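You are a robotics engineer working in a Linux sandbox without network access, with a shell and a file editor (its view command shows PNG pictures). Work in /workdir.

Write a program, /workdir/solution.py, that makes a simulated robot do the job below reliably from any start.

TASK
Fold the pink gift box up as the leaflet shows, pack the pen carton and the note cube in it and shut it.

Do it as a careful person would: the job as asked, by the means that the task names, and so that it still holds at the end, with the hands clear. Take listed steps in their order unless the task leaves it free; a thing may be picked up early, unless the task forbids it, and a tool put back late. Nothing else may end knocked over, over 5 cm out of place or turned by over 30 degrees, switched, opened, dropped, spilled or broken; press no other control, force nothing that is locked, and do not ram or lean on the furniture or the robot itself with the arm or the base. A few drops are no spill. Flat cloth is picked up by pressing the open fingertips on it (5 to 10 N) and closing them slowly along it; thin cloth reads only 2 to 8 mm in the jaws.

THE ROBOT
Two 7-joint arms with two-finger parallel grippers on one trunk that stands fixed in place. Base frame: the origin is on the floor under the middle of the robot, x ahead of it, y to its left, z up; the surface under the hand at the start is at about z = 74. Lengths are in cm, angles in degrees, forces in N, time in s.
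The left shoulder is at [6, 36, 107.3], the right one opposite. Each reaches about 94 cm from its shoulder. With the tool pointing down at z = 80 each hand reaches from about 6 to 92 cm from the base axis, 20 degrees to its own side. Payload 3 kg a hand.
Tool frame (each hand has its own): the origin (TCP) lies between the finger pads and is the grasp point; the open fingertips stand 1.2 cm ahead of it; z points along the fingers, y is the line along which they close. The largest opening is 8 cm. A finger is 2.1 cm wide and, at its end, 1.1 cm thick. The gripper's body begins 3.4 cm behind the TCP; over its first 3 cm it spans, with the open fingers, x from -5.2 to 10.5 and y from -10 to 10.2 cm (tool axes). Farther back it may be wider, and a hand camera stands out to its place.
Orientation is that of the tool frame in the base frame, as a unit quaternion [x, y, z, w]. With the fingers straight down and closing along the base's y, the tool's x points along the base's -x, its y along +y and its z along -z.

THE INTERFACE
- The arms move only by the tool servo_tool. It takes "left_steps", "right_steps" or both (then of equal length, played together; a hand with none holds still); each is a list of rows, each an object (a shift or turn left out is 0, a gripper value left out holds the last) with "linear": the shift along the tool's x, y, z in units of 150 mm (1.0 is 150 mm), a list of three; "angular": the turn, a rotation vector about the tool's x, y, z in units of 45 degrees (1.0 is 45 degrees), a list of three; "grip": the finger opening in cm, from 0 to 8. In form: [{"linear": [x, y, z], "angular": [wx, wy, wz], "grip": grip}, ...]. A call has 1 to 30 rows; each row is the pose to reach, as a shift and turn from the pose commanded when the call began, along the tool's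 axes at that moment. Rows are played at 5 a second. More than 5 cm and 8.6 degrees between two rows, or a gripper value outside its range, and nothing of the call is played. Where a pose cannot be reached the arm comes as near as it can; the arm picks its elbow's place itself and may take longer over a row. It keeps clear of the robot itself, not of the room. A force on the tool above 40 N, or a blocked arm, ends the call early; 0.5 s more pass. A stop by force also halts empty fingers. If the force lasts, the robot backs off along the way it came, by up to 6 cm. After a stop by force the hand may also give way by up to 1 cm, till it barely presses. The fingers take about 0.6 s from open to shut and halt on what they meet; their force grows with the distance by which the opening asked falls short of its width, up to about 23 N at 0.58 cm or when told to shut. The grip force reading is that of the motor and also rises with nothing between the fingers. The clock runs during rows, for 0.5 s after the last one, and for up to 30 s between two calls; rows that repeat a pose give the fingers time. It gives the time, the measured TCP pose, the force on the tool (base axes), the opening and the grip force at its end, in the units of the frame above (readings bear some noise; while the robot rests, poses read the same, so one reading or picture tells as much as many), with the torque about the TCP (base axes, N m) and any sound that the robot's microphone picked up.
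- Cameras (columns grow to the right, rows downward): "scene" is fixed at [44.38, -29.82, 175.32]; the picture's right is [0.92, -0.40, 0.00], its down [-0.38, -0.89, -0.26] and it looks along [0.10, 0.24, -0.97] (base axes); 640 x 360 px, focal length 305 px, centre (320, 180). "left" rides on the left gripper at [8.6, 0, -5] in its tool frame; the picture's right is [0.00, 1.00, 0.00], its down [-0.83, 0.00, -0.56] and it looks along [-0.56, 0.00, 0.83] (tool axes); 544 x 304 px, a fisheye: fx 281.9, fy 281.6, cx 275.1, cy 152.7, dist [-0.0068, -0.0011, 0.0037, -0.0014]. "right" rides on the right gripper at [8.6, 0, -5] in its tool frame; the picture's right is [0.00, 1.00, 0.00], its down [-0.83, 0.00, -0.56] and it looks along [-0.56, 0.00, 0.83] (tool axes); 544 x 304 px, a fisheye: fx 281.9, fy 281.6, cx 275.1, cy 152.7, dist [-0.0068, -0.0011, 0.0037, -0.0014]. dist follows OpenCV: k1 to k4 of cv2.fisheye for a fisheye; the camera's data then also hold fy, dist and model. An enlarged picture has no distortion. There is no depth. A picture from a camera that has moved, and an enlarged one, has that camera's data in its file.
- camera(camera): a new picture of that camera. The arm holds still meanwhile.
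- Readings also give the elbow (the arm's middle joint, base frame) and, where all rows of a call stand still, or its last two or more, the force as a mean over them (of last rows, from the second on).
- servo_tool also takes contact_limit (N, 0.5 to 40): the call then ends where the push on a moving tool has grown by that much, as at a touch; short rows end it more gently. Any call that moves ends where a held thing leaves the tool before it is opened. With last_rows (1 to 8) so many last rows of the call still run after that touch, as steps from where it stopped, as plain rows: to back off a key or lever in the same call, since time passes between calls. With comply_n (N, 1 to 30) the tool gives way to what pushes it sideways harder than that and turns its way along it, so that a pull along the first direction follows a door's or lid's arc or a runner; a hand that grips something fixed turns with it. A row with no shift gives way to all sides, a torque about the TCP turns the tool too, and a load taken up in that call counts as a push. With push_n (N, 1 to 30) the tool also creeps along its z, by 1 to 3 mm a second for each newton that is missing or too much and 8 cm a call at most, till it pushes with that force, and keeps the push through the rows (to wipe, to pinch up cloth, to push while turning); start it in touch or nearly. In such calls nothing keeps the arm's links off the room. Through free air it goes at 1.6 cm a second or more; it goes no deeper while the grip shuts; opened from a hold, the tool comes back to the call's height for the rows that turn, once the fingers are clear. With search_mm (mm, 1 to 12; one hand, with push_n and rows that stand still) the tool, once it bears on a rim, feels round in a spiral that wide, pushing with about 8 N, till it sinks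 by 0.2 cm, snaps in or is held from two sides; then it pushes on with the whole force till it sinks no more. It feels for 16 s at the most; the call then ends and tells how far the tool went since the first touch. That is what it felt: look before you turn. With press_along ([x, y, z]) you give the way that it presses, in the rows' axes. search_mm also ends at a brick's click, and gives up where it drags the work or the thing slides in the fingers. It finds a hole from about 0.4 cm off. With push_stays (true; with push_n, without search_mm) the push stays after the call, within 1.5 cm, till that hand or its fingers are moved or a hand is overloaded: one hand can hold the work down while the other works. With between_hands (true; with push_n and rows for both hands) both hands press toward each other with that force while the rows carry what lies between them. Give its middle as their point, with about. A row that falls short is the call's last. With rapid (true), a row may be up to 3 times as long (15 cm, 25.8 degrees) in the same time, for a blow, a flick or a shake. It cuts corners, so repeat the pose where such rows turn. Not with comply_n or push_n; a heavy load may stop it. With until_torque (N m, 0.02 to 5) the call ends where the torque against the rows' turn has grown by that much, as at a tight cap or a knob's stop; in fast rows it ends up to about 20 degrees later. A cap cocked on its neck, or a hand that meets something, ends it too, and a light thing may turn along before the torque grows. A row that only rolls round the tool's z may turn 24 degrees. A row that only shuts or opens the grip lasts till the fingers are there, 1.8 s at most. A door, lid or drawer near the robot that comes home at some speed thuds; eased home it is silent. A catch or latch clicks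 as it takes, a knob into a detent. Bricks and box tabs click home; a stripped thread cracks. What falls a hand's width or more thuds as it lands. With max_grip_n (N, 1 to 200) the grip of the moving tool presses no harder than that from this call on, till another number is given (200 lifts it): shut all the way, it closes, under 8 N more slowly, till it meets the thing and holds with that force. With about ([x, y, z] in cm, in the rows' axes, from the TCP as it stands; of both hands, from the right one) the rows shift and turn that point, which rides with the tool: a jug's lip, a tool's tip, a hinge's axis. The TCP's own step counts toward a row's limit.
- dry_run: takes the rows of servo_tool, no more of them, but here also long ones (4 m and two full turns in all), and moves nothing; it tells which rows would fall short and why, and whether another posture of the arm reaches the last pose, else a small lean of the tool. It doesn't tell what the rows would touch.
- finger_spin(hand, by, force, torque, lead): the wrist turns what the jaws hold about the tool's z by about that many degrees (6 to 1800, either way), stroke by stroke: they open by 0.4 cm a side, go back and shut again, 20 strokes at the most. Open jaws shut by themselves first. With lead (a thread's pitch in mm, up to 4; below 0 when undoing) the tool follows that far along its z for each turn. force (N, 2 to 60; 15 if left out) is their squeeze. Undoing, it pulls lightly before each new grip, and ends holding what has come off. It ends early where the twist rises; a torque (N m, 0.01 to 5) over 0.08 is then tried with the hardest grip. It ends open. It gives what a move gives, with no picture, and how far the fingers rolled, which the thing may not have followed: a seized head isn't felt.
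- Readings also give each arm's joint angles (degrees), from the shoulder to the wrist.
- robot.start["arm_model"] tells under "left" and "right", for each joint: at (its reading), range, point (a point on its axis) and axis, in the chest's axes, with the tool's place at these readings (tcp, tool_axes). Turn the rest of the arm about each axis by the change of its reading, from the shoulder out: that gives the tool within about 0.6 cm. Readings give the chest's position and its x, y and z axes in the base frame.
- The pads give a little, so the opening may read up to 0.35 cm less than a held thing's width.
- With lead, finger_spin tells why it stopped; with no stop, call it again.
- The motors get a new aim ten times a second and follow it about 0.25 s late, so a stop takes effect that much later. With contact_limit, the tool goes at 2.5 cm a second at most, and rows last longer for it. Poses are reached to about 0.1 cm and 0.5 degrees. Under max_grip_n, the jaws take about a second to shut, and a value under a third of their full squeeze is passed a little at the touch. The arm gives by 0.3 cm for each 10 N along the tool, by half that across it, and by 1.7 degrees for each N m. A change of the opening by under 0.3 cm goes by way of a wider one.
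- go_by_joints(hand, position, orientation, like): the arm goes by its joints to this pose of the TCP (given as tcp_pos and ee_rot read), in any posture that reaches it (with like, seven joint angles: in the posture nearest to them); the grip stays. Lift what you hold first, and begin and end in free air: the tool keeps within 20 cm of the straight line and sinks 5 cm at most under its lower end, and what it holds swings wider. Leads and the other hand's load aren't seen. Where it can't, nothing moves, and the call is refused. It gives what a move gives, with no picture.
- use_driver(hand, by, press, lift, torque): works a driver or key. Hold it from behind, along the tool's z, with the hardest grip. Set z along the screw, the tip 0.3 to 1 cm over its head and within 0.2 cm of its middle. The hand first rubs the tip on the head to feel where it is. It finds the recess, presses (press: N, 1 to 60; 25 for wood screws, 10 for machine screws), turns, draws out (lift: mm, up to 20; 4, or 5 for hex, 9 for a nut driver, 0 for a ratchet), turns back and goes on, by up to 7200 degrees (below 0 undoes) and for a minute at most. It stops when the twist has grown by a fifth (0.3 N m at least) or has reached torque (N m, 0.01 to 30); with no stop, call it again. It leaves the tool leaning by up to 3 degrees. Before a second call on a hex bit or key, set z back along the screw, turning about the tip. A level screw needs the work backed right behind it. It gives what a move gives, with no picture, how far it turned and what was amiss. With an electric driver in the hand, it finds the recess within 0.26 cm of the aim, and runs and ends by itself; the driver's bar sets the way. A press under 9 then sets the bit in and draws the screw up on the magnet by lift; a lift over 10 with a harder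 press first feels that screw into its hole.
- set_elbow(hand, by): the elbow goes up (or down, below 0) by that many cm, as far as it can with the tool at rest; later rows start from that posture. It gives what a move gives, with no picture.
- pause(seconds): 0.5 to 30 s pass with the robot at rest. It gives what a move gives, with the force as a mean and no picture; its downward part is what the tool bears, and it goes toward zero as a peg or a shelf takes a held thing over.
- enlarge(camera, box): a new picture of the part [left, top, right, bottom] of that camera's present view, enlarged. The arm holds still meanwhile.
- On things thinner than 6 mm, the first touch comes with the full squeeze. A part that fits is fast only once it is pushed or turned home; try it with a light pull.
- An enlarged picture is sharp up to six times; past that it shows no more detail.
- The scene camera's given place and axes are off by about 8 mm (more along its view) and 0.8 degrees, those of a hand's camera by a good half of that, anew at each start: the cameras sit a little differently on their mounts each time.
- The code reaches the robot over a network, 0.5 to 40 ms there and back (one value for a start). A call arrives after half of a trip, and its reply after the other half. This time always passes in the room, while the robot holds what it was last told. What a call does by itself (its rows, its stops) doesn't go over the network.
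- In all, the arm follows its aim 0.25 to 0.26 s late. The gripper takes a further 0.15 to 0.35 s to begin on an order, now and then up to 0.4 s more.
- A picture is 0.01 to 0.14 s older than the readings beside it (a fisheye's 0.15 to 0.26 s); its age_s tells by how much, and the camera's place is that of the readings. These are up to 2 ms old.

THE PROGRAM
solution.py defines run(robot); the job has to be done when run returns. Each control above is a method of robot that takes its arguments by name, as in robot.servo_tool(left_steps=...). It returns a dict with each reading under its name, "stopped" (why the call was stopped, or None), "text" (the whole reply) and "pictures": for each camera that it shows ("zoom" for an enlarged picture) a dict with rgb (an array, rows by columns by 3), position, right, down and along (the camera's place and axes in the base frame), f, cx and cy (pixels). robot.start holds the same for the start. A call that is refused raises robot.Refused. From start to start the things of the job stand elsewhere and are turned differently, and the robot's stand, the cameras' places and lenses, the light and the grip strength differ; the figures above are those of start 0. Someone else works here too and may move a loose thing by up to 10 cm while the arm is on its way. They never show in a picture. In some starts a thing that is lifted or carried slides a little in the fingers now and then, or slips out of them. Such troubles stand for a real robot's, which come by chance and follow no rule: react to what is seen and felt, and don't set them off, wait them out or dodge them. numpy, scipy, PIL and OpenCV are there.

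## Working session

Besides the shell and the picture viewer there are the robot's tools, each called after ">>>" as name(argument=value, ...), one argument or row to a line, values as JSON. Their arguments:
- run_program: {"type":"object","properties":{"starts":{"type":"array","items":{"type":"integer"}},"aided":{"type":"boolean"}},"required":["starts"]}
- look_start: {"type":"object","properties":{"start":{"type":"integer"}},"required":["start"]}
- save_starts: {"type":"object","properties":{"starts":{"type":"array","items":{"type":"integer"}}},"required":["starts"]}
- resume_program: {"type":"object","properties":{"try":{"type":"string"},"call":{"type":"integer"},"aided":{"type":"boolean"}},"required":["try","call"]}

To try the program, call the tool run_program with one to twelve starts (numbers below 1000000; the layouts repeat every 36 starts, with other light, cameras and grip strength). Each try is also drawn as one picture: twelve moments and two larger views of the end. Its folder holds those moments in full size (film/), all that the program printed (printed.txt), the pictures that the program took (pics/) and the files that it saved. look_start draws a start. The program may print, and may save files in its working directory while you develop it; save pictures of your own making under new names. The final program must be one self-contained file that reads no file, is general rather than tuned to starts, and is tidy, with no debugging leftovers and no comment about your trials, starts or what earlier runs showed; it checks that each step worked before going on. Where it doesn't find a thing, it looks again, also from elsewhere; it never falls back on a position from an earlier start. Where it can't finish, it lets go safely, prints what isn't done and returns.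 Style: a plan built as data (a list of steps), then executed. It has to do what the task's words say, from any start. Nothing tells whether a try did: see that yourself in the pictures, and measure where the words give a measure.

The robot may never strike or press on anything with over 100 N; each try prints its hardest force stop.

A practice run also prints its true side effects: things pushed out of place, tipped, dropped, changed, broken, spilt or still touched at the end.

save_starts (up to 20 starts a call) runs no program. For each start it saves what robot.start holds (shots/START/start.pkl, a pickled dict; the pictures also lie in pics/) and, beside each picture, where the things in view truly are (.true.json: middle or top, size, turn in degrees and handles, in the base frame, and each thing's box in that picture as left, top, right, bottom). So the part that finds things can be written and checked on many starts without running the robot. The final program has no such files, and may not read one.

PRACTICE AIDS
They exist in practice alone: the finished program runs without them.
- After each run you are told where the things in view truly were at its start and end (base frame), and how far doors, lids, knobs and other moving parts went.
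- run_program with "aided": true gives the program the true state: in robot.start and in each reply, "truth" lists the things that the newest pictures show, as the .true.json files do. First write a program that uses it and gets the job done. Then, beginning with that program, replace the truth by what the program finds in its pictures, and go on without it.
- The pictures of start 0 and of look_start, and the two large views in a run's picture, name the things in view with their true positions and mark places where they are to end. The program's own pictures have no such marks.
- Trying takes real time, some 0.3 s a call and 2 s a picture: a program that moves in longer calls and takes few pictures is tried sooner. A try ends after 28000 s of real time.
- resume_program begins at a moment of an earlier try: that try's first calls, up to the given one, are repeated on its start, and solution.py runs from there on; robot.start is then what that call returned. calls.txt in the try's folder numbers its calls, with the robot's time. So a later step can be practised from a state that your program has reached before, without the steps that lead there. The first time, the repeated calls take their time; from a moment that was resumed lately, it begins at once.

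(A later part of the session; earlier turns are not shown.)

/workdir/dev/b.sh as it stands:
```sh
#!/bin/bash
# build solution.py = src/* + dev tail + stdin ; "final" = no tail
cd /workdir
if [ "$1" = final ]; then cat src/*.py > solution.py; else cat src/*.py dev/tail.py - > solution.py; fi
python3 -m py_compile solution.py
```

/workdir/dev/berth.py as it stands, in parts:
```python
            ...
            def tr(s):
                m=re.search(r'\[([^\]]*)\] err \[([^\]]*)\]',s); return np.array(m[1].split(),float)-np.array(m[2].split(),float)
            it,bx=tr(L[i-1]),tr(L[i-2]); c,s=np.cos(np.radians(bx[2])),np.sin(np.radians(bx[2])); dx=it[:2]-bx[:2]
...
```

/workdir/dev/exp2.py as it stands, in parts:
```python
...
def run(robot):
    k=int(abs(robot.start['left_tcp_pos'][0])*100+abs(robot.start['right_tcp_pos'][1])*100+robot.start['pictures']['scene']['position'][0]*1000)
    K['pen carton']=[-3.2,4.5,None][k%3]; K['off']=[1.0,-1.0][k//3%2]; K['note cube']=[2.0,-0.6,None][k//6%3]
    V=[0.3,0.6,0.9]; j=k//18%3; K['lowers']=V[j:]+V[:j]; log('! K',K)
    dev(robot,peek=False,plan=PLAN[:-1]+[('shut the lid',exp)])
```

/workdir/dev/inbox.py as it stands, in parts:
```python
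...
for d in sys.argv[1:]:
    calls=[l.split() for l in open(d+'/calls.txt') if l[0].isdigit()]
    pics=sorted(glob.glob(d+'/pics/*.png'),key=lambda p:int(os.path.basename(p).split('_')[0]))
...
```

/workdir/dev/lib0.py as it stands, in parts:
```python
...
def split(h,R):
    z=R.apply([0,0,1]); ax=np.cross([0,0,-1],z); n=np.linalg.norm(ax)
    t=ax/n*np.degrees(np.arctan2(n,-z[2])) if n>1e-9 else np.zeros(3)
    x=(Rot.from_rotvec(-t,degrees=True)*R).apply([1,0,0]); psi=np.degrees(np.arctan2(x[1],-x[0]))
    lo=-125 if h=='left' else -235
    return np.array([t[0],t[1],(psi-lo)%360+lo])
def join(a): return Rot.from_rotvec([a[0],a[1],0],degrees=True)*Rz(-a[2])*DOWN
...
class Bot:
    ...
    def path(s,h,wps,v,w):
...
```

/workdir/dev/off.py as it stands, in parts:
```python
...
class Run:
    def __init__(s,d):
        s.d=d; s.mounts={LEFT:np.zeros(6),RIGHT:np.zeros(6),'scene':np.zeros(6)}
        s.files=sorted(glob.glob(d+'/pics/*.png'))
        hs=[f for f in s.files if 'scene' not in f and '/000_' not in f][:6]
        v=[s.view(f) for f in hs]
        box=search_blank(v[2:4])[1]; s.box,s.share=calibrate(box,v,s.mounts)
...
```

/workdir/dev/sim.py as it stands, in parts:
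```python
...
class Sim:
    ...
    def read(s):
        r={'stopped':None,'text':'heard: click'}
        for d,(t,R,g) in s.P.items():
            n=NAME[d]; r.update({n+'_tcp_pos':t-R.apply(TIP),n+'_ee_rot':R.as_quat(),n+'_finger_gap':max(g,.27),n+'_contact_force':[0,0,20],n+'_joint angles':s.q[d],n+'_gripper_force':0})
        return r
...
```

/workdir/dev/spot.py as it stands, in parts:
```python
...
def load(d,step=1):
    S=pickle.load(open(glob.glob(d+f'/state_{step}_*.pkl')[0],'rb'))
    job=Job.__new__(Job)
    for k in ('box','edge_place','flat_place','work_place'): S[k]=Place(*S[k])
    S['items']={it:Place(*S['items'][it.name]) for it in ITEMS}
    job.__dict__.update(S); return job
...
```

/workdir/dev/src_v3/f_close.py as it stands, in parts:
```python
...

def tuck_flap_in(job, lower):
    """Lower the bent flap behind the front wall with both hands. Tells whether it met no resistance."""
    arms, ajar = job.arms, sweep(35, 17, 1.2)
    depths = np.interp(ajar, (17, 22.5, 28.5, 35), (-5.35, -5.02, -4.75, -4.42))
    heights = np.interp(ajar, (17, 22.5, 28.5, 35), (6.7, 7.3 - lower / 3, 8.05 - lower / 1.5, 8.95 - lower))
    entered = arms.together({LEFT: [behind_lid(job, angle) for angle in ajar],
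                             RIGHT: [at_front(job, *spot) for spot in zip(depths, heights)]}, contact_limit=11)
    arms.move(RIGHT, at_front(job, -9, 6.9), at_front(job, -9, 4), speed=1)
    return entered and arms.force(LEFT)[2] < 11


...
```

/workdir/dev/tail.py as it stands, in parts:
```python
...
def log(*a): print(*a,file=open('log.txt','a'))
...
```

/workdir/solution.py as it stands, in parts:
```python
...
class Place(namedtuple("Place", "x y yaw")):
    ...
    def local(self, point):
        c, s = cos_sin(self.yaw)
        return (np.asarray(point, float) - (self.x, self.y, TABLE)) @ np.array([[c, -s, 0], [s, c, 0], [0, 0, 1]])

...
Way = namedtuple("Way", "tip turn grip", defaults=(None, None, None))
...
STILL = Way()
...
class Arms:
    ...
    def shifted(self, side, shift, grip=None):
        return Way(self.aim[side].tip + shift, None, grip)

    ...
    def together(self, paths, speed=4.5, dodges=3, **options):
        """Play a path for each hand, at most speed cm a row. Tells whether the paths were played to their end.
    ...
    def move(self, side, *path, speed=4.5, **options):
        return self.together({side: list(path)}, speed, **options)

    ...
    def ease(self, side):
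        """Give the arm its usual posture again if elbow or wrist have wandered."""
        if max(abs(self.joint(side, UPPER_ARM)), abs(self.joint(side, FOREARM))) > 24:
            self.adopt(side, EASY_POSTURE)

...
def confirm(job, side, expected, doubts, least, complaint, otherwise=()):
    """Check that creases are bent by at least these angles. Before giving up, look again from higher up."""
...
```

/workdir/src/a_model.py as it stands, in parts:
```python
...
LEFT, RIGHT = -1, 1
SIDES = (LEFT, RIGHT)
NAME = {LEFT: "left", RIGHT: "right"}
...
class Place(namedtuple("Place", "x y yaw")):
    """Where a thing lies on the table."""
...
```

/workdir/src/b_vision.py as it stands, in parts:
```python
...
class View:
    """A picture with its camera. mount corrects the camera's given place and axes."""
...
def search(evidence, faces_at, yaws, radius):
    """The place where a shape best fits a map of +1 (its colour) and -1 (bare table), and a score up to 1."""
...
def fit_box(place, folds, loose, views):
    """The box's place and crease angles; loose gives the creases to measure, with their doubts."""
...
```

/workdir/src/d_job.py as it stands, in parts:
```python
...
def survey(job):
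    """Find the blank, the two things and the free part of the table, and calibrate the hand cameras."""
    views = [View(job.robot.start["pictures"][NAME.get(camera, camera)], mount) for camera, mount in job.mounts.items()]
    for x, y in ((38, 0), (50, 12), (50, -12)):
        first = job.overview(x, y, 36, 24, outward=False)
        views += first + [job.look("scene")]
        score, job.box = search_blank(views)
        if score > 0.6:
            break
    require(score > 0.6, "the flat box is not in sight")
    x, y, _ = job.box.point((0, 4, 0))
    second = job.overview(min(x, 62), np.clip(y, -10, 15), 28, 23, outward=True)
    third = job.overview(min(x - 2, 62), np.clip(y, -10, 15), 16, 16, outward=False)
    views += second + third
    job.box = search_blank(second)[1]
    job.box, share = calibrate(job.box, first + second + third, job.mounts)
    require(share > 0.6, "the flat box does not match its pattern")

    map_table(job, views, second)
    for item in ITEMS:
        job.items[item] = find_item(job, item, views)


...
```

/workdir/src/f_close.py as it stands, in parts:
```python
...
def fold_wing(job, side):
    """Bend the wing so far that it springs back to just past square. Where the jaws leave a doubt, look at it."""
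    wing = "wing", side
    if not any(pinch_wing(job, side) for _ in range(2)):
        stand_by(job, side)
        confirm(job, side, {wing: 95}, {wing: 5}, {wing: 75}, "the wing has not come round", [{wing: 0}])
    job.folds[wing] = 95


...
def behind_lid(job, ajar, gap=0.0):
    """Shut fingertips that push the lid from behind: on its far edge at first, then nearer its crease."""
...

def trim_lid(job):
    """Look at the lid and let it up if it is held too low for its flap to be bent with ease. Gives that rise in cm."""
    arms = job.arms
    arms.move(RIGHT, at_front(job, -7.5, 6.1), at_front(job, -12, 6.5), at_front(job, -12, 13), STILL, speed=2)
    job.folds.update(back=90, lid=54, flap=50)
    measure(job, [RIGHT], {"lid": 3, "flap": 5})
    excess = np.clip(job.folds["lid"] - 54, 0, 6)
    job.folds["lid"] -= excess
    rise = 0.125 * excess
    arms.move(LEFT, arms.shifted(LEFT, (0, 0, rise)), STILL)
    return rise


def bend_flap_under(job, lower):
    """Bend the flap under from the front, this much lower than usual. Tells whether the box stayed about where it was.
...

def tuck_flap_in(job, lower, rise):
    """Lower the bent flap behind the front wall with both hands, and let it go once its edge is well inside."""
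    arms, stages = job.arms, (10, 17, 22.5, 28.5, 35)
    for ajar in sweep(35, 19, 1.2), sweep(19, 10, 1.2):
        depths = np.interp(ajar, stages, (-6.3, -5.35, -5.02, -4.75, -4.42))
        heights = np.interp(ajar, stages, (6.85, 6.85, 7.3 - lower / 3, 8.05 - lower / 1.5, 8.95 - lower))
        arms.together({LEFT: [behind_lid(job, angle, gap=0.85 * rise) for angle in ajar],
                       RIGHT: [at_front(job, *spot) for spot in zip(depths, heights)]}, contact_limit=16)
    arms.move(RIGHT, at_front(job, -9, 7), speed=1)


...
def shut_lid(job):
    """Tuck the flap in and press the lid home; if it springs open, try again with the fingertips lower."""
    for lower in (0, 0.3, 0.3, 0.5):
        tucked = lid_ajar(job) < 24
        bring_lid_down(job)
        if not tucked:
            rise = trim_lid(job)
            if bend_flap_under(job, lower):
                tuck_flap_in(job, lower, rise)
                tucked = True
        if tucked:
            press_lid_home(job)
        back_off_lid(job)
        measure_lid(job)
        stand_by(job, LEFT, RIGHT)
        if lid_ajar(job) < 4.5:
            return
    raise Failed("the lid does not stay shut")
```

>>> run_program(
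  starts=[138,146,99,97,142,112],
  aided=true,
)

```text
start 138: the program ran to its end; ended at 518 s after 239 calls; force stops 0; side effects: desk set front is still touched; picture: runs/109_start138/film.png
truly, at the start (base frame, cm): pink gift box middle [39.9, 9.7, 74.1], turned -99.0 degrees; pen carton middle [51.0, 39.9, 74.8], turned 87.0 degrees; pink gift box inside top [40.3, 9.6, 74.3], turned -99.0 degrees; note cube middle [50.2, -28.3, 75.2], turned -79.0 degrees; leaflet middle [86.2, 3.2, 87.3], turned -88.0 degrees; pink gift box right lid wing middle [55.4, -3.5, 74.1], turned to 0.0 degrees (shut 90.0, open 0.0); pink gift box tuck flap middle [64.9, 5.9, 74.1], turned to -0.0 degrees (shut 90.0, open 0.0); pink gift box left inner wall middle [42.7, 28.2, 74.1], turned to 0.0 degrees (shut 90.0, open 0.0); pink gift box lid middle [56.9, 7.1, 74.1], turned to -0.0 degrees (shut 90.0, open 0.0); pink gift box right back ear middle [46.5, -3.5, 74.1], turned to 0.0 degrees (shut 90.0, open 0.0); pink gift box left wall top middle [42.2, 25.2, 74.1], turned to 0.0 degrees (shut 90.0, open 0.0); pink gift box left back ear middle [50.1, 20.4, 74.1], turned to 0.0 degrees (shut 90.0, open 0.0); pink gift box left outer wall middle [41.8, 22.2, 74.1], turned to -0.0 degrees (shut 90.0, open 0.0); pink gift box back wall middle [48.5, 8.4, 74.1], turned to -0.0 degrees (shut 90.0, open 0.0); hook ticket middle [60.6, 65.0, 77.0], turned -90.0 degrees; pink gift box left lid wing middle [58.6, 17.7, 74.1], turned to 0.0 degrees (shut 90.0, open 0.0)
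truly, at the end (base frame, cm): pink gift box middle [49.0, 4.6, 74.3], turned -90.0 degrees; pen carton middle [50.7, 43.1, 74.8], turned 0.0 degrees; pink gift box inside top [49.4, 4.6, 74.4], turned -90.0 degrees; note cube middle [50.5, -34.6, 75.2], turned -90.0 degrees; pink gift box left front ear middle [45.6, 14.1, 76.9], turned to 89.5 degrees (shut 90.0, open 0.0); pink gift box left inner wall middle [48.9, 13.8, 77.2], turned to 98.4 degrees (shut 90.0, open 0.0); pink gift box left outer wall middle [48.9, 14.5, 77.0], turned to 89.5 degrees (shut 90.0, open 0.0); pink gift box left wall top middle [48.9, 14.1, 79.8], turned to 80.8 degrees (shut 90.0, open 0.0); pink gift box front wall middle [43.0, 4.6, 76.9], turned to 89.3 degrees (shut 90.0, open 0.0); pink gift box left back ear middle [52.5, 14.1, 77.2], turned to 89.5 degrees (shut 90.0, open 0.0); pink gift box back wall middle [55.1, 4.6, 77.2], turned to 84.3 degrees (shut 90.0, open 0.0); pink gift box left lid wing middle [55.5, 15.3, 85.8], turned to 0.6 degrees (shut 90.0, open 0.0); pink gift box lid middle [55.5, 4.6, 85.6], turned to 2.8 degrees (shut 90.0, open 0.0); pink gift box right front ear middle [45.6, -4.9, 76.9], turned to 89.5 degrees (shut 90.0, open 0.0); pink gift box right inner wall middle [48.9, -4.5, 77.2], turned to 97.9 degrees (shut 90.0, open 0.0); pink gift box right wall top middle [48.9, -4.9, 79.8], turned to 81.3 degrees (shut 90.0, open 0.0)
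truly, parts that move: pink gift box right lid wing turns from 90 (shut) to 0 (open) degrees: 0 at the start, 0 to 172 on the way, 99.9 at the end; pink gift box tuck flap turns from 90 (shut) to 0 (open) degrees: -0 at the start, -0 to 2.8 on the way, 1.2 at the end; pink gift box left inner wall turns from 90 (shut) to 0 (open) degrees: 0 at the start, 0 to 109.4 on the way, 98.4 at the end; pink gift box lid turns from 90 (shut) to 0 (open) degrees: -0 at the start, -1.8 to 15.2 on the way, 2.8 at the end; pink gift box right back ear turns from 90 (shut) to 0 (open) degrees: 0 at the start, -3.7 to 133.6 on the way, 89.5 at the end; pink gift box left wall top turns from 90 (shut) to 0 (open) degrees: 0 at the start, 0 to 98.2 on the way, 80.8 at the end; pink gift box left back ear turns from 90 (shut) to 0 (open) degrees: 0 at the start, -1.1 to 109.1 on the way, 89.5 at the end; pink gift box left outer wall turns from 90 (shut) to 0 (open) degrees: -0 at the start, -0 to 90.1 on the way, 89.5 at the end
FAILED fold the right wing the wing has not come round

start 146: the program ran to its end; ended at 777 s after 355 calls; force stops 0; side effects: none; picture: runs/109_start146/film.png
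truly, at the start (base frame, cm): pink gift box middle [60.8, -9.7, 74.1], turned -23.0 degrees; pen carton middle [59.5, 21.8, 74.8], turned 34.0 degrees; pink gift box inside top [60.9, -9.4, 74.3], turned -23.0 degrees; note cube middle [47.5, -47.9, 75.2], turned 109.0 degrees; pink gift box left lid wing middle [57.5, 10.4, 74.1], turned to 0.0 degrees (shut 90.0, open 0.0); pink gift box left back ear middle [52.9, 2.8, 74.1], turned to 0.0 degrees (shut 90.0, open 0.0); pink gift box lid middle [67.4, 6.1, 74.1], turned to -0.0 degrees (shut 90.0, open 0.0); pink gift box tuck flap middle [70.5, 13.6, 74.1], turned to -0.0 degrees (shut 90.0, open 0.0); pink gift box back wall middle [64.1, -1.7, 74.1], turned to -0.0 degrees (shut 90.0, open 0.0); pink gift box right front ear middle [68.7, -22.2, 74.1], turned to -0.0 degrees (shut 90.0, open 0.0); pink gift box left outer wall middle [49.1, -4.9, 74.1], turned to -0.0 degrees (shut 90.0, open 0.0); pink gift box front wall middle [57.5, -17.7, 74.1], turned to 0.0 degrees (shut 90.0, open 0.0); pink gift box left wall top middle [46.3, -3.7, 74.1], turned to 0.0 degrees (shut 90.0, open 0.0); header sign middle [58.5, -62.5, 78.8], turned 0.0 degrees; pink gift box left inner wall middle [43.5, -2.5, 74.1], turned to 0.0 degrees (shut 90.0, open 0.0); pink gift box right lid wing middle [77.3, 2.1, 74.1], turned to 0.0 degrees (shut 90.0, open 0.0)
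truly, at the end (base frame, cm): pink gift box left wall top middle [54.2, 9.4, 79.7], turned to 80.8 degrees (shut 90.0, open 0.0); pink gift box right wall top middle [54.5, -9.6, 79.7], turned to 81.6 degrees (shut 90.0, open 0.0); pink gift box left outer wall middle [54.2, 9.7, 76.9], turned to 89.6 degrees (shut 90.0, open 0.0); pink gift box left inner wall middle [54.2, 9.0, 77.1], turned to 98.3 degrees (shut 90.0, open 0.0); pink gift box right outer wall middle [54.5, -10.0, 76.9], turned to 89.6 degrees (shut 90.0, open 0.0); pink gift box right inner wall middle [54.5, -9.3, 77.0], turned to 97.6 degrees (shut 90.0, open 0.0); pink gift box right lid wing middle [54.4, -8.5, 77.4], turned to 98.2 degrees (shut 90.0, open 0.0); pink gift box lid middle [54.3, -0.1, 79.4], turned to 90.9 degrees (shut 90.0, open 0.0); pink gift box front wall middle [48.4, -0.2, 76.9], turned to 89.0 degrees (shut 90.0, open 0.0); pink gift box tuck flap middle [48.7, -0.2, 76.8], turned to 88.6 degrees (shut 90.0, open 0.0); pink gift box back wall middle [60.1, 0.0, 76.9], turned to 91.4 degrees (shut 90.0, open 0.0); hook ticket middle [70.6, 50.0, 77.0], turned -90.0 degrees; crayon box middle [59.1, 58.5, 79.7], turned -84.0 degrees; hook ticket middle [74.2, 50.0, 77.0], turned -90.0 degrees; header sign middle [58.5, -62.5, 78.8], turned 0.0 degrees; ticket holder middle [74.1, 50.0, 74.9], turned -90.0 degrees
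truly, parts that move: pink gift box left lid wing turns from 90 (shut) to 0 (open) degrees: 0 at the start, -1.1 to 172 on the way, 99.3 at the end; pink gift box left back ear turns from 90 (shut) to 0 (open) degrees: 0 at the start, -1.2 to 109.2 on the way, 89.5 at the end; pink gift box lid turns from 90 (shut) to 0 (open) degrees: -0 at the start, -71.5 to 90.9 on the way, 90.9 at the end; pink gift box tuck flap turns from 90 (shut) to 0 (open) degrees: -0 at the start, -0 to 117 on the way, 88.6 at the end; pink gift box back wall turns from 90 (shut) to 0 (open) degrees: -0 at the start, -0 to 137.7 on the way, 91.4 at the end; pink gift box right front ear turns from 90 (shut) to 0 (open) degrees: -0 at the start, -6.1 to 140.8 on the way, 89.5 at the end; pink gift box left outer wall turns from 90 (shut) to 0 (open) degrees: -0 at the start, -0 to 90 on the way, 89.6 at the end; pink gift box front wall turns from 90 (shut) to 0 (open) degrees: 0 at the start, 0 to 138.7 on the way, 89 at the end

start 99: the program ran to its end; ended at 514 s after 229 calls; force stops 0; side effects: desk set front is still touched; picture: runs/109_start99/film.png
truly, at the start (base frame, cm): pink gift box middle [48.8, -2.8, 74.1], turned -85.0 degrees; pen carton middle [70.8, 22.3, 74.8], turned 55.0 degrees; pink gift box inside top [49.1, -2.8, 74.3], turned -85.0 degrees; note cube middle [56.4, -29.0, 75.2], turned 87.0 degrees; pink gift box right inner wall middle [50.2, -21.5, 74.1], turned to 0.0 degrees (shut 90.0, open 0.0); pink gift box left inner wall middle [47.3, 15.8, 74.1], turned to 0.0 degrees (shut 90.0, open 0.0); pink gift box left back ear middle [56.3, 9.9, 74.1], turned to 0.0 degrees (shut 90.0, open 0.0); pink gift box left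 lid wing middle [65.1, 9.2, 74.1], turned to 0.0 degrees (shut 90.0, open 0.0); pink gift box right wall top middle [50.0, -18.5, 74.1], turned to 0.0 degrees (shut 90.0, open 0.0); header sign middle [53.5, -57.5, 78.8], turned 0.0 degrees; pink gift box left wall top middle [47.5, 12.8, 74.1], turned to 0.0 degrees (shut 90.0, open 0.0); pink gift box right back ear middle [58.2, -14.2, 74.1], turned to 0.0 degrees (shut 90.0, open 0.0); pink gift box right outer wall middle [49.8, -15.4, 74.1], turned to -0.0 degrees (shut 90.0, open 0.0); pink gift box left outer wall middle [47.7, 9.7, 74.1], turned to -0.0 degrees (shut 90.0, open 0.0); hook ticket middle [65.6, 55.0, 77.0], turned -90.0 degrees; hook ticket middle [69.2, 55.0, 77.0], turned -90.0 degrees
truly, at the end (base frame, cm): pink gift box middle [53.5, 0.0, 74.4], turned -90.0 degrees; pen carton middle [72.4, 26.0, 74.8], turned 90.0 degrees; pink gift box inside top [53.8, 0.0, 74.5], turned -90.0 degrees; note cube middle [55.1, -39.0, 75.2], turned 90.0 degrees; pink gift box left front ear middle [50.1, 9.6, 76.9], turned to 89.5 degrees (shut 90.0, open 0.0); pink gift box left inner wall middle [53.4, 9.2, 77.3], turned to 98.4 degrees (shut 90.0, open 0.0); pink gift box left outer wall middle [53.4, 9.9, 77.1], turned to 89.5 degrees (shut 90.0, open 0.0); pink gift box left wall top middle [53.3, 9.6, 79.9], turned to 80.8 degrees (shut 90.0, open 0.0); pink gift box front wall middle [47.5, 0.1, 76.9], turned to 90.1 degrees (shut 90.0, open 0.0); pink gift box left back ear middle [56.9, 9.5, 77.3], turned to 89.5 degrees (shut 90.0, open 0.0); pink gift box back wall middle [59.5, 0.0, 77.4], turned to 84.7 degrees (shut 90.0, open 0.0); pink gift box left lid wing middle [59.8, 10.7,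 86.0], turned to 0.5 degrees (shut 90.0, open 0.0); pink gift box lid middle [59.7, 0.0, 85.8], turned to 2.3 degrees (shut 90.0, open 0.0); pink gift box right front ear middle [50.0, -9.5, 76.9], turned to 89.5 degrees (shut 90.0, open 0.0); pink gift box right inner wall middle [53.3, -9.1, 77.3], turned to 98.7 degrees (shut 90.0, open 0.0); pink gift box right wall top middle [53.2, -9.5, 79.9], turned to 80.4 degrees (shut 90.0, open 0.0)
truly, parts that move: pink gift box right inner wall turns from 90 (shut) to 0 (open) degrees: 0 at the start, 0 to 110.5 on the way, 98.7 at the end; pink gift box left inner wall turns from 90 (shut) to 0 (open) degrees: 0 at the start, 0 to 112.1 on the way, 98.4 at the end; pink gift box left back ear turns from 90 (shut) to 0 (open) degrees: 0 at the start, -1.2 to 104 on the way, 89.5 at the end; pink gift box left lid wing turns from 90 (shut) to 0 (open) degrees: 0 at the start, 0 to 1.3 on the way, 0.5 at the end; pink gift box right wall top turns from 90 (shut) to 0 (open) degrees: 0 at the start, -0.3 to 99.1 on the way, 80.4 at the end; pink gift box left wall top turns from 90 (shut) to 0 (open) degrees: 0 at the start, 0 to 98.7 on the way, 80.8 at the end; pink gift box right back ear turns from 90 (shut) to 0 (open) degrees: 0 at the start, -3.7 to 135.9 on the way, 89.5 at the end; pink gift box right outer wall turns from 90 (shut) to 0 (open) degrees: -0 at the start, -0 to 90.4 on the way, 89.5 at the end
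FAILED fold the right wing the wing has not come round

start 97: the program ran to its end; ended at 777 s after 369 calls; force stops 0; side effects: none; picture: runs/109_start97/film.png
truly, at the start (base frame, cm): pink gift box middle [46.1, 1.3, 74.1], turned -88.0 degrees; pen carton middle [50.9, 35.6, 74.8], turned -154.0 degrees; pink gift box inside top [46.5, 1.3, 74.3], turned -88.0 degrees; note cube middle [54.8, -27.7, 75.2], turned -168.0 degrees; pink gift box right back ear middle [55.0, -10.5, 74.1], turned to 0.0 degrees (shut 90.0, open 0.0); pink gift box right inner wall middle [46.6, -17.4, 74.1], turned to 0.0 degrees (shut 90.0, open 0.0); pink gift box right wall top middle [46.6, -14.4, 74.1], turned to 0.0 degrees (shut 90.0, open 0.0); pink gift box right outer wall middle [46.5, -11.3, 74.1], turned to -0.0 degrees (shut 90.0, open 0.0); pink gift box right lid wing middle [63.7, -8.9, 74.1], turned to 0.0 degrees (shut 90.0, open 0.0); pink gift box right front ear middle [37.9, -11.0, 74.1], turned to -0.0 degrees (shut 90.0, open 0.0); pink gift box back wall middle [54.8, 1.6, 74.1], turned to -0.0 degrees (shut 90.0, open 0.0); pink gift box left inner wall middle [45.6, 20.0, 74.1], turned to 0.0 degrees (shut 90.0, open 0.0); pink gift box lid middle [63.3, 1.8, 74.1], turned to -0.0 degrees (shut 90.0, open 0.0); pink gift box left wall top middle [45.7, 17.0, 74.1], turned to 0.0 degrees (shut 90.0, open 0.0); pink gift box left back ear middle [54.3, 13.6, 74.1], turned to 0.0 degrees (shut 90.0, open 0.0); pink gift box left lid wing middle [63.1, 12.5, 74.1], turned to 0.0 degrees (shut 90.0, open 0.0)
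truly, at the end (base frame, cm): pink gift box right wall top middle [50.4, -9.7, 79.7], turned to 80.9 degrees (shut 90.0, open 0.0); pink gift box left wall top middle [49.9, 9.3, 79.7], turned to 80.8 degrees (shut 90.0, open 0.0); pink gift box right outer wall middle [50.4, -10.1, 76.9], turned to 89.6 degrees (shut 90.0, open 0.0); pink gift box right inner wall middle [50.4, -9.3, 77.1], turned to 98.3 degrees (shut 90.0, open 0.0); pink gift box left outer wall middle [49.9, 9.6, 76.9], turned to 89.6 degrees (shut 90.0, open 0.0); pink gift box right lid wing middle [50.4, -8.6, 77.4], turned to 99.3 degrees (shut 90.0, open 0.0); pink gift box left inner wall middle [49.9, 8.9, 77.1], turned to 98.4 degrees (shut 90.0, open 0.0); header sign middle [53.5, -52.5, 78.8], turned 0.0 degrees; pink gift box lid middle [50.3, -0.2, 79.4], turned to 91.4 degrees (shut 90.0, open 0.0); pink gift box front wall middle [44.3, -0.4, 76.9], turned to 89.6 degrees (shut 90.0, open 0.0); pink gift box tuck flap middle [44.6, -0.4, 76.8], turned to 88.1 degrees (shut 90.0, open 0.0); sign holder middle [53.5, -52.5, 75.0], turned -90.0 degrees; pink gift box back wall middle [56.0, -0.1, 76.9], turned to 90.9 degrees (shut 90.0, open 0.0); square bagged notepad middle [51.5, -64.0, 79.6], turned -90.0 degrees; small bagged notepad middle [47.5, -64.0, 78.4], turned -90.0 degrees; small bagged notepad middle [43.5, -64.0, 78.4], turned -90.0 degrees
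truly, parts that move: pink gift box right back ear turns from 90 (shut) to 0 (open) degrees: 0 at the start, -4.9 to 137 on the way, 89.5 at the end; pink gift box right inner wall turns from 90 (shut) to 0 (open) degrees: 0 at the start, 0 to 111.5 on the way, 98.3 at the end; pink gift box right wall top turns from 90 (shut) to 0 (open) degrees: 0 at the start, -0.3 to 99.2 on the way, 80.9 at the end; pink gift box right outer wall turns from 90 (shut) to 0 (open) degrees: -0 at the start, -0 to 90.4 on the way, 89.6 at the end; pink gift box right lid wing turns from 90 (shut) to 0 (open) degrees: 0 at the start, 0 to 172 on the way, 99.3 at the end; pink gift box right front ear turns from 90 (shut) to 0 (open) degrees: -0 at the start, -6.8 to 143.6 on the way, 89.5 at the end; pink gift box back wall turns from 90 (shut) to 0 (open) degrees: -0 at the start, -0 to 137.8 on the way, 90.9 at the end; pink gift box left inner wall turns from 90 (shut) to 0 (open) degrees: 0 at the start, 0 to 111.2 on the way, 98.4 at the end

start 142: the program ran to its end; ended at 753 s after 349 calls; force stops 0; side effects: none; picture: runs/109_start142/film.png
truly, at the start (base frame, cm): pink gift box middle [54.3, 9.6, 74.1], turned -85.0 degrees; pen carton middle [60.4, 41.7, 74.8], turned -156.0 degrees; pink gift box inside top [54.7, 9.6, 74.3], turned -85.0 degrees; note cube middle [70.4, -8.2, 75.2], turned -147.0 degrees; square bagged notepad middle [56.5, -54.0, 79.6], turned -90.0 degrees; small bagged notepad middle [52.5, -54.0, 78.4], turned -90.0 degrees; square bagged notepad middle [60.5, -54.0, 79.6], turned -90.0 degrees; small bagged notepad middle [48.5, -54.0, 78.4], turned -90.0 degrees; tall bagged notepad middle [64.5, -54.0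, 81.2], turned -90.0 degrees; tall bagged notepad middle [68.5, -54.0, 81.2], turned -90.0 degrees; pack holder middle [58.5, -54.0, 75.2], turned -90.0 degrees; pink gift box left inner wall middle [52.8, 28.2, 74.1], turned to 0.0 degrees (shut 90.0, open 0.0); pink gift box left wall top middle [53.0, 25.2, 74.1], turned to 0.0 degrees (shut 90.0, open 0.0); header sign middle [58.5, -42.5, 78.8], turned 0.0 degrees; pink gift box left outer wall middle [53.3, 22.1, 74.1], turned to -0.0 degrees (shut 90.0, open 0.0); pink gift box left front ear middle [44.8, 20.9, 74.1], turned to -0.0 degrees (shut 90.0, open 0.0)
truly, at the end (base frame, cm): pink gift box right wall top middle [55.1, -0.9, 79.7], turned to 81.3 degrees (shut 90.0, open 0.0); pink gift box left wall top middle [54.8, 18.2, 79.7], turned to 81.3 degrees (shut 90.0, open 0.0); pink gift box right outer wall middle [55.1, -1.2, 76.9], turned to 89.6 degrees (shut 90.0, open 0.0); pink gift box right inner wall middle [55.1, -0.5, 77.0], turned to 97.8 degrees (shut 90.0, open 0.0); pink gift box left outer wall middle [54.8, 18.5, 76.9], turned to 89.6 degrees (shut 90.0, open 0.0); pink gift box right lid wing middle [55.1, 0.3, 77.4], turned to 98.6 degrees (shut 90.0, open 0.0); pink gift box left inner wall middle [54.8, 17.8, 77.1], turned to 97.9 degrees (shut 90.0, open 0.0); header sign middle [58.5, -42.5, 78.8], turned 0.0 degrees; pink gift box lid middle [55.1, 8.7, 79.4], turned to 92.0 degrees (shut 90.0, open 0.0); pink gift box front wall middle [49.1, 8.6, 76.9], turned to 89.6 degrees (shut 90.0, open 0.0); pink gift box tuck flap middle [49.4, 8.6, 76.8], turned to 87.4 degrees (shut 90.0, open 0.0); sign holder middle [58.5, -42.5, 75.0], turned -90.0 degrees; pink gift box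 back wall middle [60.9, 8.8, 76.9], turned to 90.3 degrees (shut 90.0, open 0.0); square bagged notepad middle [56.5, -54.0, 79.6], turned -90.0 degrees; small bagged notepad middle [48.5, -54.0, 78.4], turned -90.0 degrees; small bagged notepad middle [52.5, -54.0, 78.4], turned -90.0 degrees
truly, parts that move: pink gift box left inner wall turns from 90 (shut) to 0 (open) degrees: 0 at the start, 0 to 109.3 on the way, 97.9 at the end; pink gift box left wall top turns from 90 (shut) to 0 (open) degrees: 0 at the start, 0 to 97.7 on the way, 81.3 at the end; pink gift box left outer wall turns from 90 (shut) to 0 (open) degrees: -0 at the start, -0 to 90 on the way, 89.6 at the end; pink gift box left front ear turns from 90 (shut) to 0 (open) degrees: -0 at the start, -1.4 to 113.2 on the way, 89.5 at the end; pink gift box front wall turns from 90 (shut) to 0 (open) degrees: 0 at the start, 0 to 135.4 on the way, 89.6 at the end; pink gift box right front ear turns from 90 (shut) to 0 (open) degrees: -0 at the start, -1.4 to 142.4 on the way, 89.5 at the end; pink gift box right inner wall turns from 90 (shut) to 0 (open) degrees: 0 at the start, 0 to 111.9 on the way, 97.8 at the end; pink gift box left back ear turns from 90 (shut) to 0 (open) degrees: 0 at the start, -1.2 to 106.2 on the way, 89.5 at the end

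start 112: the program ran to its end; ended at 797 s after 379 calls; force stops 0; side effects: none; picture: runs/109_start112/film.png
truly, at the start (base frame, cm): pink gift box middle [67.8, 17.1, 74.1], turned 177.0 degrees; pen carton middle [55.9, 41.4, 74.8], turned 96.0 degrees; pink gift box inside top [67.8, 16.7, 74.3], turned 177.0 degrees; note cube middle [50.7, -26.1, 75.2], turned -34.0 degrees; pink gift box right front ear middle [56.2, 26.3, 74.1], turned to -0.0 degrees (shut 90.0, open 0.0); pink gift box tuck flap middle [66.4, -8.1, 74.1], turned to -0.0 degrees (shut 90.0, open 0.0); pink gift box front wall middle [68.3, 25.7, 74.1], turned to 0.0 degrees (shut 90.0, open 0.0); pink gift box right lid wing middle [56.1, 0.5, 74.1], turned to 0.0 degrees (shut 90.0, open 0.0); pink gift box right outer wall middle [55.2, 17.8, 74.1], turned to -0.0 degrees (shut 90.0, open 0.0); pink gift box right wall top middle [52.1, 18.0, 74.1], turned to 0.0 degrees (shut 90.0, open 0.0); pink gift box right inner wall middle [49.1, 18.2, 74.1], turned to 0.0 degrees (shut 90.0, open 0.0); pink gift box lid middle [66.8, 0.0, 74.1], turned to -0.0 degrees (shut 90.0, open 0.0); pink gift box right back ear middle [55.2, 9.3, 74.1], turned to 0.0 degrees (shut 90.0, open 0.0); pink gift box left lid wing middle [77.5, -0.7, 74.1], turned to 0.0 degrees (shut 90.0, open 0.0); pink gift box left front ear middle [80.3, 25.0, 74.1], turned to -0.0 degrees (shut 90.0, open 0.0); pink gift box back wall middle [67.3, 8.5, 74.1], turned to -0.0 degrees (shut 90.0, open 0.0)
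truly, at the end (base frame, cm): pink gift box right wall top middle [54.5, -5.1, 79.7], turned to 81.1 degrees (shut 90.0, open 0.0); pink gift box left wall top middle [54.1, 14.0, 79.7], turned to 81.6 degrees (shut 90.0, open 0.0); pink gift box right outer wall middle [54.5, -5.4, 76.9], turned to 89.6 degrees (shut 90.0, open 0.0); pink gift box right inner wall middle [54.5, -4.7, 77.1], turned to 98.1 degrees (shut 90.0, open 0.0); pink gift box left outer wall middle [54.1, 14.3, 76.9], turned to 89.5 degrees (shut 90.0, open 0.0); pink gift box right lid wing middle [54.4, -3.9, 77.4], turned to 99.5 degrees (shut 90.0, open 0.0); pink gift box left inner wall middle [54.1, 13.6, 77.0], turned to 97.5 degrees (shut 90.0, open 0.0); pink gift box lid middle [54.3, 4.4, 79.4], turned to 90.9 degrees (shut 90.0, open 0.0); pink gift box front wall middle [48.4, 4.3, 76.9], turned to 89.0 degrees (shut 90.0, open 0.0); header sign middle [63.5, -47.5, 78.8], turned 0.0 degrees; pink gift box back wall middle [60.1, 4.5, 76.9], turned to 91.4 degrees (shut 90.0, open 0.0); sign holder middle [63.5, -47.5, 75.0], turned -90.0 degrees; small bagged notepad middle [53.5, -59.0, 78.4], turned -90.0 degrees; small bagged notepad middle [57.5, -59.0, 78.4], turned -90.0 degrees; square bagged notepad middle [61.5, -59.0, 79.6], turned -90.0 degrees; square bagged notepad middle [65.5, -59.0, 79.6], turned -90.0 degrees
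truly, parts that move: pink gift box right front ear turns from 90 (shut) to 0 (open) degrees: -0 at the start, -9.3 to 139.4 on the way, 89.5 at the end; pink gift box tuck flap turns from 90 (shut) to 0 (open) degrees: -0 at the start, -0 to 115.3 on the way, 88.6 at the end; pink gift box front wall turns from 90 (shut) to 0 (open) degrees: 0 at the start, 0 to 140.6 on the way, 89 at the end; pink gift box right lid wing turns from 90 (shut) to 0 (open) degrees: 0 at the start, 0 to 172 on the way, 99.5 at the end; pink gift box right outer wall turns from 90 (shut) to 0 (open) degrees: -0 at the start, -0 to 90.3 on the way, 89.6 at the end; pink gift box right wall top turns from 90 (shut) to 0 (open) degrees: 0 at the start, -0.2 to 98.3 on the way, 81.1 at the end; pink gift box right inner wall turns from 90 (shut) to 0 (open) degrees: 0 at the start, 0 to 110.9 on the way, 98.1 at the end; pink gift box lid turns from 90 (shut) to 0 (open) degrees: -0 at the start, -70 to 91 on the way, 90.9 at the end
```

```bash
cd /workdir; for n in 138 99 146 97 142 112; do echo "- $n"; grep -E "pinch_wing|'wing'" runs/109_start$n/log.txt | sed -E 's/ +fit_box \[[^]]*\] //; s/ +pinch_wing /P/' | cut -c1-75 | head -9 | tr '\n' ';'; echo; grep -hE "trim_lid|bend_flap_under|measure_lid" runs/109_start$n/log.txt | tr -s ' \n' ' '; echo; done; for n in 146 97 142 112; do awk '/^== 34/{p=1} p' runs/109_start$n/log.txt | grep -E "^[ !] #" | sed -n '4p;6,9p' | cut -c8-125; echo; done
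```

```text
- 138
PTrue;PTrue;err [0.1 -0.1 -0.4] share 0.65 {('wing', 1): 95};err [0.1 -0.1 -0.4] share 0.68 {('wing', 1): 49};err [0 -0.1 -0.4] share 0.62 {('wing', 1): 95};err [0 -0.1 -0.4] share 0.64 {('wing', 1): 49};err [0 -0.1 -0.4] share 0.61 {('wing', 1): 95};err [0 -0.1 -0.4] share 0.63 {('wing', 1): 49};

- 99
PTrue;PTrue;err [0 -0.1 -0.7] share 0.78 {('wing', 1): 155};err [0 -0.1 -0.7] share 0.79 {('wing', 1): 47};err [0 0 -0.5] share 0.67 {('wing', 1): 147};err [0 0 -0.5] share 0.71 {('wing', 1): 47};err [0.1 0 -0.7] share 0.68 {('wing', 1): 97};err [0.1 0 -0.6] share 0.69 {('wing', 1): 48};

- 146
PTrue;PTrue;err [0 0.1 -0.2] share 0.85 {('wing', 1): 226};err [0.1 0 -0.1] share 0.71 {('wing', 1): 0};PTrue;PTrue;err [0 0.1 0.2] share 0.62 {('wing', -1): 176};err [0 0 0.3] share 0.60 {('wing', -1): 47};
 trim_lid 0.51 bend_flap_under True measure_lid 89 
- 97
PTrue;PTrue;err [0 0 0.3] share 0.87 {('wing', 1): 175};err [0 0 0.3] share 0.89 {('wing', 1): 47};err [0 0 0.3] share 0.74 {('wing', 1): 167};err [0 0 0.3] share 0.78 {('wing', 1): 47};err [0 0 0.4] share 0.76 {('wing', 1): 162};err [0 0 0.4] share 0.76 {('wing', 1): 164};PTrue;
 trim_lid 0.46 bend_flap_under True measure_lid 89 
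- 142
PTrue;PTrue;err [-0.1 0.1 0] share 0.67 {('wing', 1): 225};err [-0.1 0 0.4] share 0.63 {('wing', 1): 0};PTrue;PTrue;err [0.1 0.3 0] share 0.50 {('wing', -1): 95};err [0.1 0.2 0.3] share 0.39 {('wing', -1): 1};
 trim_lid 0.3 bend_flap_under True measure_lid 90 
- 112
PTrue;PTrue;err [0.2 -0.1 -0.3] share 0.77 {('wing', 1): 165};err [0.2 0 -0.4] share 0.68 {('wing', 1): 0};PTrue;PTrue;err [0.2 0.1 0.3] share 0.54 {('wing', -1): 96};err [0.3 0.2 0.4] share 0.52 {('wing', -1): 48};
 trim_lid 0.4 bend_flap_under True measure_lid 89 
l(-0.0,2.1,8.9) F[0 2 6] g0.0 box(54.8, -0.1, -89.0, 0) bw=90 l=56 tf=47
l(0.0,2.0,9.1) g0.0 box(54.4, -0.1, -89.0, 0) l=52
[lF[0 5 4]] r(-0.1,-4.7,8.9) F[-1 -5 0] g3.97 l=49 tf=117
l(0.1,1.6,8.0) F[-1 2 7] g0.0 r(-0.1,-5.4,6.8) F[0 -4 -2] g3.97 box(54.7, -0.1, -89.0, 0) l=65 tf=113
l(0.0,1.2,7.0) F[-1 0 7] g0.0 r(-0.1,-6.2,6.8) g3.97 l=76 tf=98

l(-0.0,2.0,8.9) F[-2 2 7] g0.0 bw=89 l=56 tf=46
l(-0.2,1.9,9.3) g0.0 box(50.0, -0.1, -90.0, 0) l=51
[lF[-1 5 4]] r(0.1,-4.7,9.0) F[-1 -6 0] g3.96 box(50.1, -0.1, -89.0, 0) l=49 tf=117
l(0.1,1.5,8.0) F[-1 3 9] g0.0 r(0.1,-5.4,7.0) F[0 -5 -3] g3.97 box(50.6, -0.3, -89.0, 0) l=66 tf=113
l(0.1,1.1,7.0) F[0 1 5] g0.0 r(0.1,-6.1,7.0) g4.0 l=77 tf=97

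l(0.2,1.9,9.1) F[1 1 5] g0.02 bw=90 l=55 tf=47
l(0.1,1.8,9.3) F[-1 1 2] g0.02 box(54.7, 8.8, -90.0, 0) l=53
[lF[0 5 5]] r(-0.0,-4.6,8.9) F[0 -5 -1] g3.98 box(54.9, 8.9, -89.0, 0) tf=114
l(0.2,1.5,7.8) F[-1 2 7] g0.02 r(0.0,-5.4,6.9) F[0 -5 -2] g3.99 box(55.7, 8.7, -89.0, 0) l=69 tf=102
l(0.3,1.1,6.8) F[-1 0 6] g0.02 r(0.0,-6.2,6.9) g3.99 l=80 tf=96

l(-0.1,2.0,8.9) F[0 1 6] g0.0 bw=89 l=56 tf=46
l(-0.1,2.1,9.2) g0.0 l=53
[lF[0 4 5]] r(0.1,-4.8,8.8) F[-1 -3 -1] g3.99 box(54.7, 4.4, -89.0, 0) l=49 tf=115
l(-0.1,1.5,8.0) F[-1 0 9] g0.0 r(0.0,-5.6,6.8) F[2 -4 -3] g4.0 l=66 tf=112
l(-0.1,1.1,7.0) F[-3 0 6] g0.0 r(0.1,-6.4,6.7) g4.0 l=77 tf=98
```

```bash
cd /workdir && dev/b.sh final && cat > /tmp/w.py <<'E'
import sys,re,glob,json,os,cv2,numpy as np
sys.path.insert(0,'/workdir'); from solution import *
for d in sorted(glob.glob('runs/109_*')):
    t=open(d+'/log.txt').read()
    m=re.findall(r'\[([^\]]*)\]',[l for l in t.split('\n') if 'calibrate' in l][0]); mounts={LEFT:np.array(m[-2].split(),float),RIGHT:np.array(m[-1].split(),float)}
    calls=[l.split() for l in open(d+'/calls.txt') if l[0].isdigit()]
    cams=[int(c[0]) for c in calls if c[3]=='camera']
    pics=[p for p in sorted(glob.glob(d+'/pics/*.png'),key=lambda p:int(os.path.basename(p).split('_')[0])) if not os.path.basename(p).startswith('000')]
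    st={int(a):int(b) for a,b in re.findall(r'== (\d+) .*? after call (\d+)',t)}
    out=[]
    for step,side,true in((25,RIGHT,0),(26,RIGHT,95),(28,LEFT,0),(29,LEFT,95)):
        if step not in st: continue
        k=[i for i,c in enumerate(cams) if st[step]<c<=st.get(step+1,999) and NAME[side] in pics[i]]
        if not k: continue
        p=pics[k[0] if true else k[-1]]
        pic=json.load(open(p[:-4]+'.json')); pic['rgb']=cv2.imread(p)[...,::-1]
        for a,b in(('position','pos'),): pic.setdefault(a,pic.get(b))
        seg=t[t.index(f'== {step} '):]; place=Place(*map(float,re.search(r'fit_box \[([^\]]*)\]',seg)[1].split()))
        folds={'front':88,'back':87,'lid':4}
        for s in SIDES: folds.update({(n,s):a for n,a in(("front ear",89),("back ear",89),("outer",90),("rim",80),("inner",100))})
        if side==LEFT: folds['wing',RIGHT]=95
        v=View(pic,mounts[side])
        out.append(f"true {true}: "+'/'.join('%.2f'%fit_box(place,{**folds,('wing',side):a},{'lid':4,'back':3},[v])[2] for a in(95,0)))
    print(d[-3:],*out,sep='  ')
E
python3 /tmp/w.py 2>&1 | tail -12
```

```text
112  true 0: 0.68/0.77  true 95: 0.78/0.68  true 0: 0.52/0.61  true 95: 0.57/0.49
138  true 0: 0.70/0.80  true 95: 0.70/0.65
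142  true 0: 0.70/0.79  true 95: 0.77/0.69  true 0: 0.54/0.62  true 95: 0.60/0.52
146  true 0: 0.81/0.90  true 95: 0.92/0.81  true 0: 0.50/0.61  true 95: 0.56/0.46
t97  true 0: 0.82/0.91  true 95: 0.85/0.76  true 0: 0.52/0.63  true 95: 0.58/0.50
t99  true 0: 0.76/0.84  true 95: 0.76/0.66
```

```bash
cd /workdir && python3 - <<'E'
p='src/f_close.py'; s=open(p).read()
def rep(a,b):
    global s
    assert s.count(a)==1,a; s=s.replace(a,b)
rep('''confirm(job, side, {wing: 95}, {wing: 5}, {wing: 75}, "the wing has not come round", [{wing: 0}])''',
    '''confirm(job, side, {wing: 95}, {"back": 3, "lid": 4}, {wing: 90}, "the wing has not come round", [{wing: 0}])''')
rep('''    """Look at the lid and let it up if it is held too low for its flap to be bent with ease. Gives that rise in cm."""
''','''    """Look at the lid, and let it up a little if it is held too low for its flap to be bent with ease."""
''')
rep('''    rise = 0.125 * excess
    arms.move(LEFT, arms.shifted(LEFT, (0, 0, rise)), STILL)
    return rise
''','''    arms.move(LEFT, arms.shifted(LEFT, (0, 0, 0.125 * excess)), STILL)
''')
rep('''def tuck_flap_in(job, lower, rise):
    """Lower the bent flap behind the front wall with both hands, and let it go once its edge is well inside."""
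    arms, stages = job.arms, (10, 17, 22.5, 28.5, 35)
''','''def tuck_flap_in(job, lower):
    """Lower the bent flap behind the front wall with both hands, and let it go once its edge is well inside.

    The hand on the lid keeps to the spot that it has, for the box would follow any shift of it.
    """
    arms, stages = job.arms, (10, 17, 22.5, 28.5, 35)
    offset = arms.aim[LEFT].tip - behind_lid(job, 35).tip
''')
rep('''        arms.together({LEFT: [behind_lid(job, angle, gap=0.85 * rise) for angle in ajar],
''','''        arms.together({LEFT: [Way(behind_lid(job, angle).tip + offset) for angle in ajar],
''')
rep('''            rise = trim_lid(job)
            if bend_flap_under(job, lower):
                tuck_flap_in(job, lower, rise)
''','''            trim_lid(job)
            if bend_flap_under(job, lower):
                tuck_flap_in(job, lower)
''')
open(p,'w').write(s)
E
dev/b.sh final && awk 'length>120{print FILENAME": "FNR": "length}' solution.py; cp solution.py dev/final_v5.py; python3 - <<'E'
import sys; sys.path.insert(0,'/workdir')
from solution import *
class J(Job):
    def __init__(s): s.box=Place(55,0,-90)
j=J()
for a in (35,19,10):
    w=behind_lid(j,a); print(a,j.box.local(w.tip).round(2),w.turn.apply([0,0,1]).round(3))
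j.box=Place(56.5,-3,-90)
for a in (35,19,10):
    w=behind_lid(j,a); print(a,j.box.local(w.tip).round(2),w.turn.apply([0,0,1]).round(3))
E
```

```text
35 [-0.    2.09  8.92] [-0.259 -0.    -0.966]
19 [0.   1.29 7.45] [-0.259 -0.    -0.966]
10 [-0.    1.03  6.55] [-0.259 -0.    -0.966]
35 [0.   2.09 8.92] [-0.259 -0.    -0.966]
19 [0.   1.29 7.45] [-0.259 -0.    -0.966]
10 [0.   1.03 6.55] [-0.259 -0.    -0.966]
```

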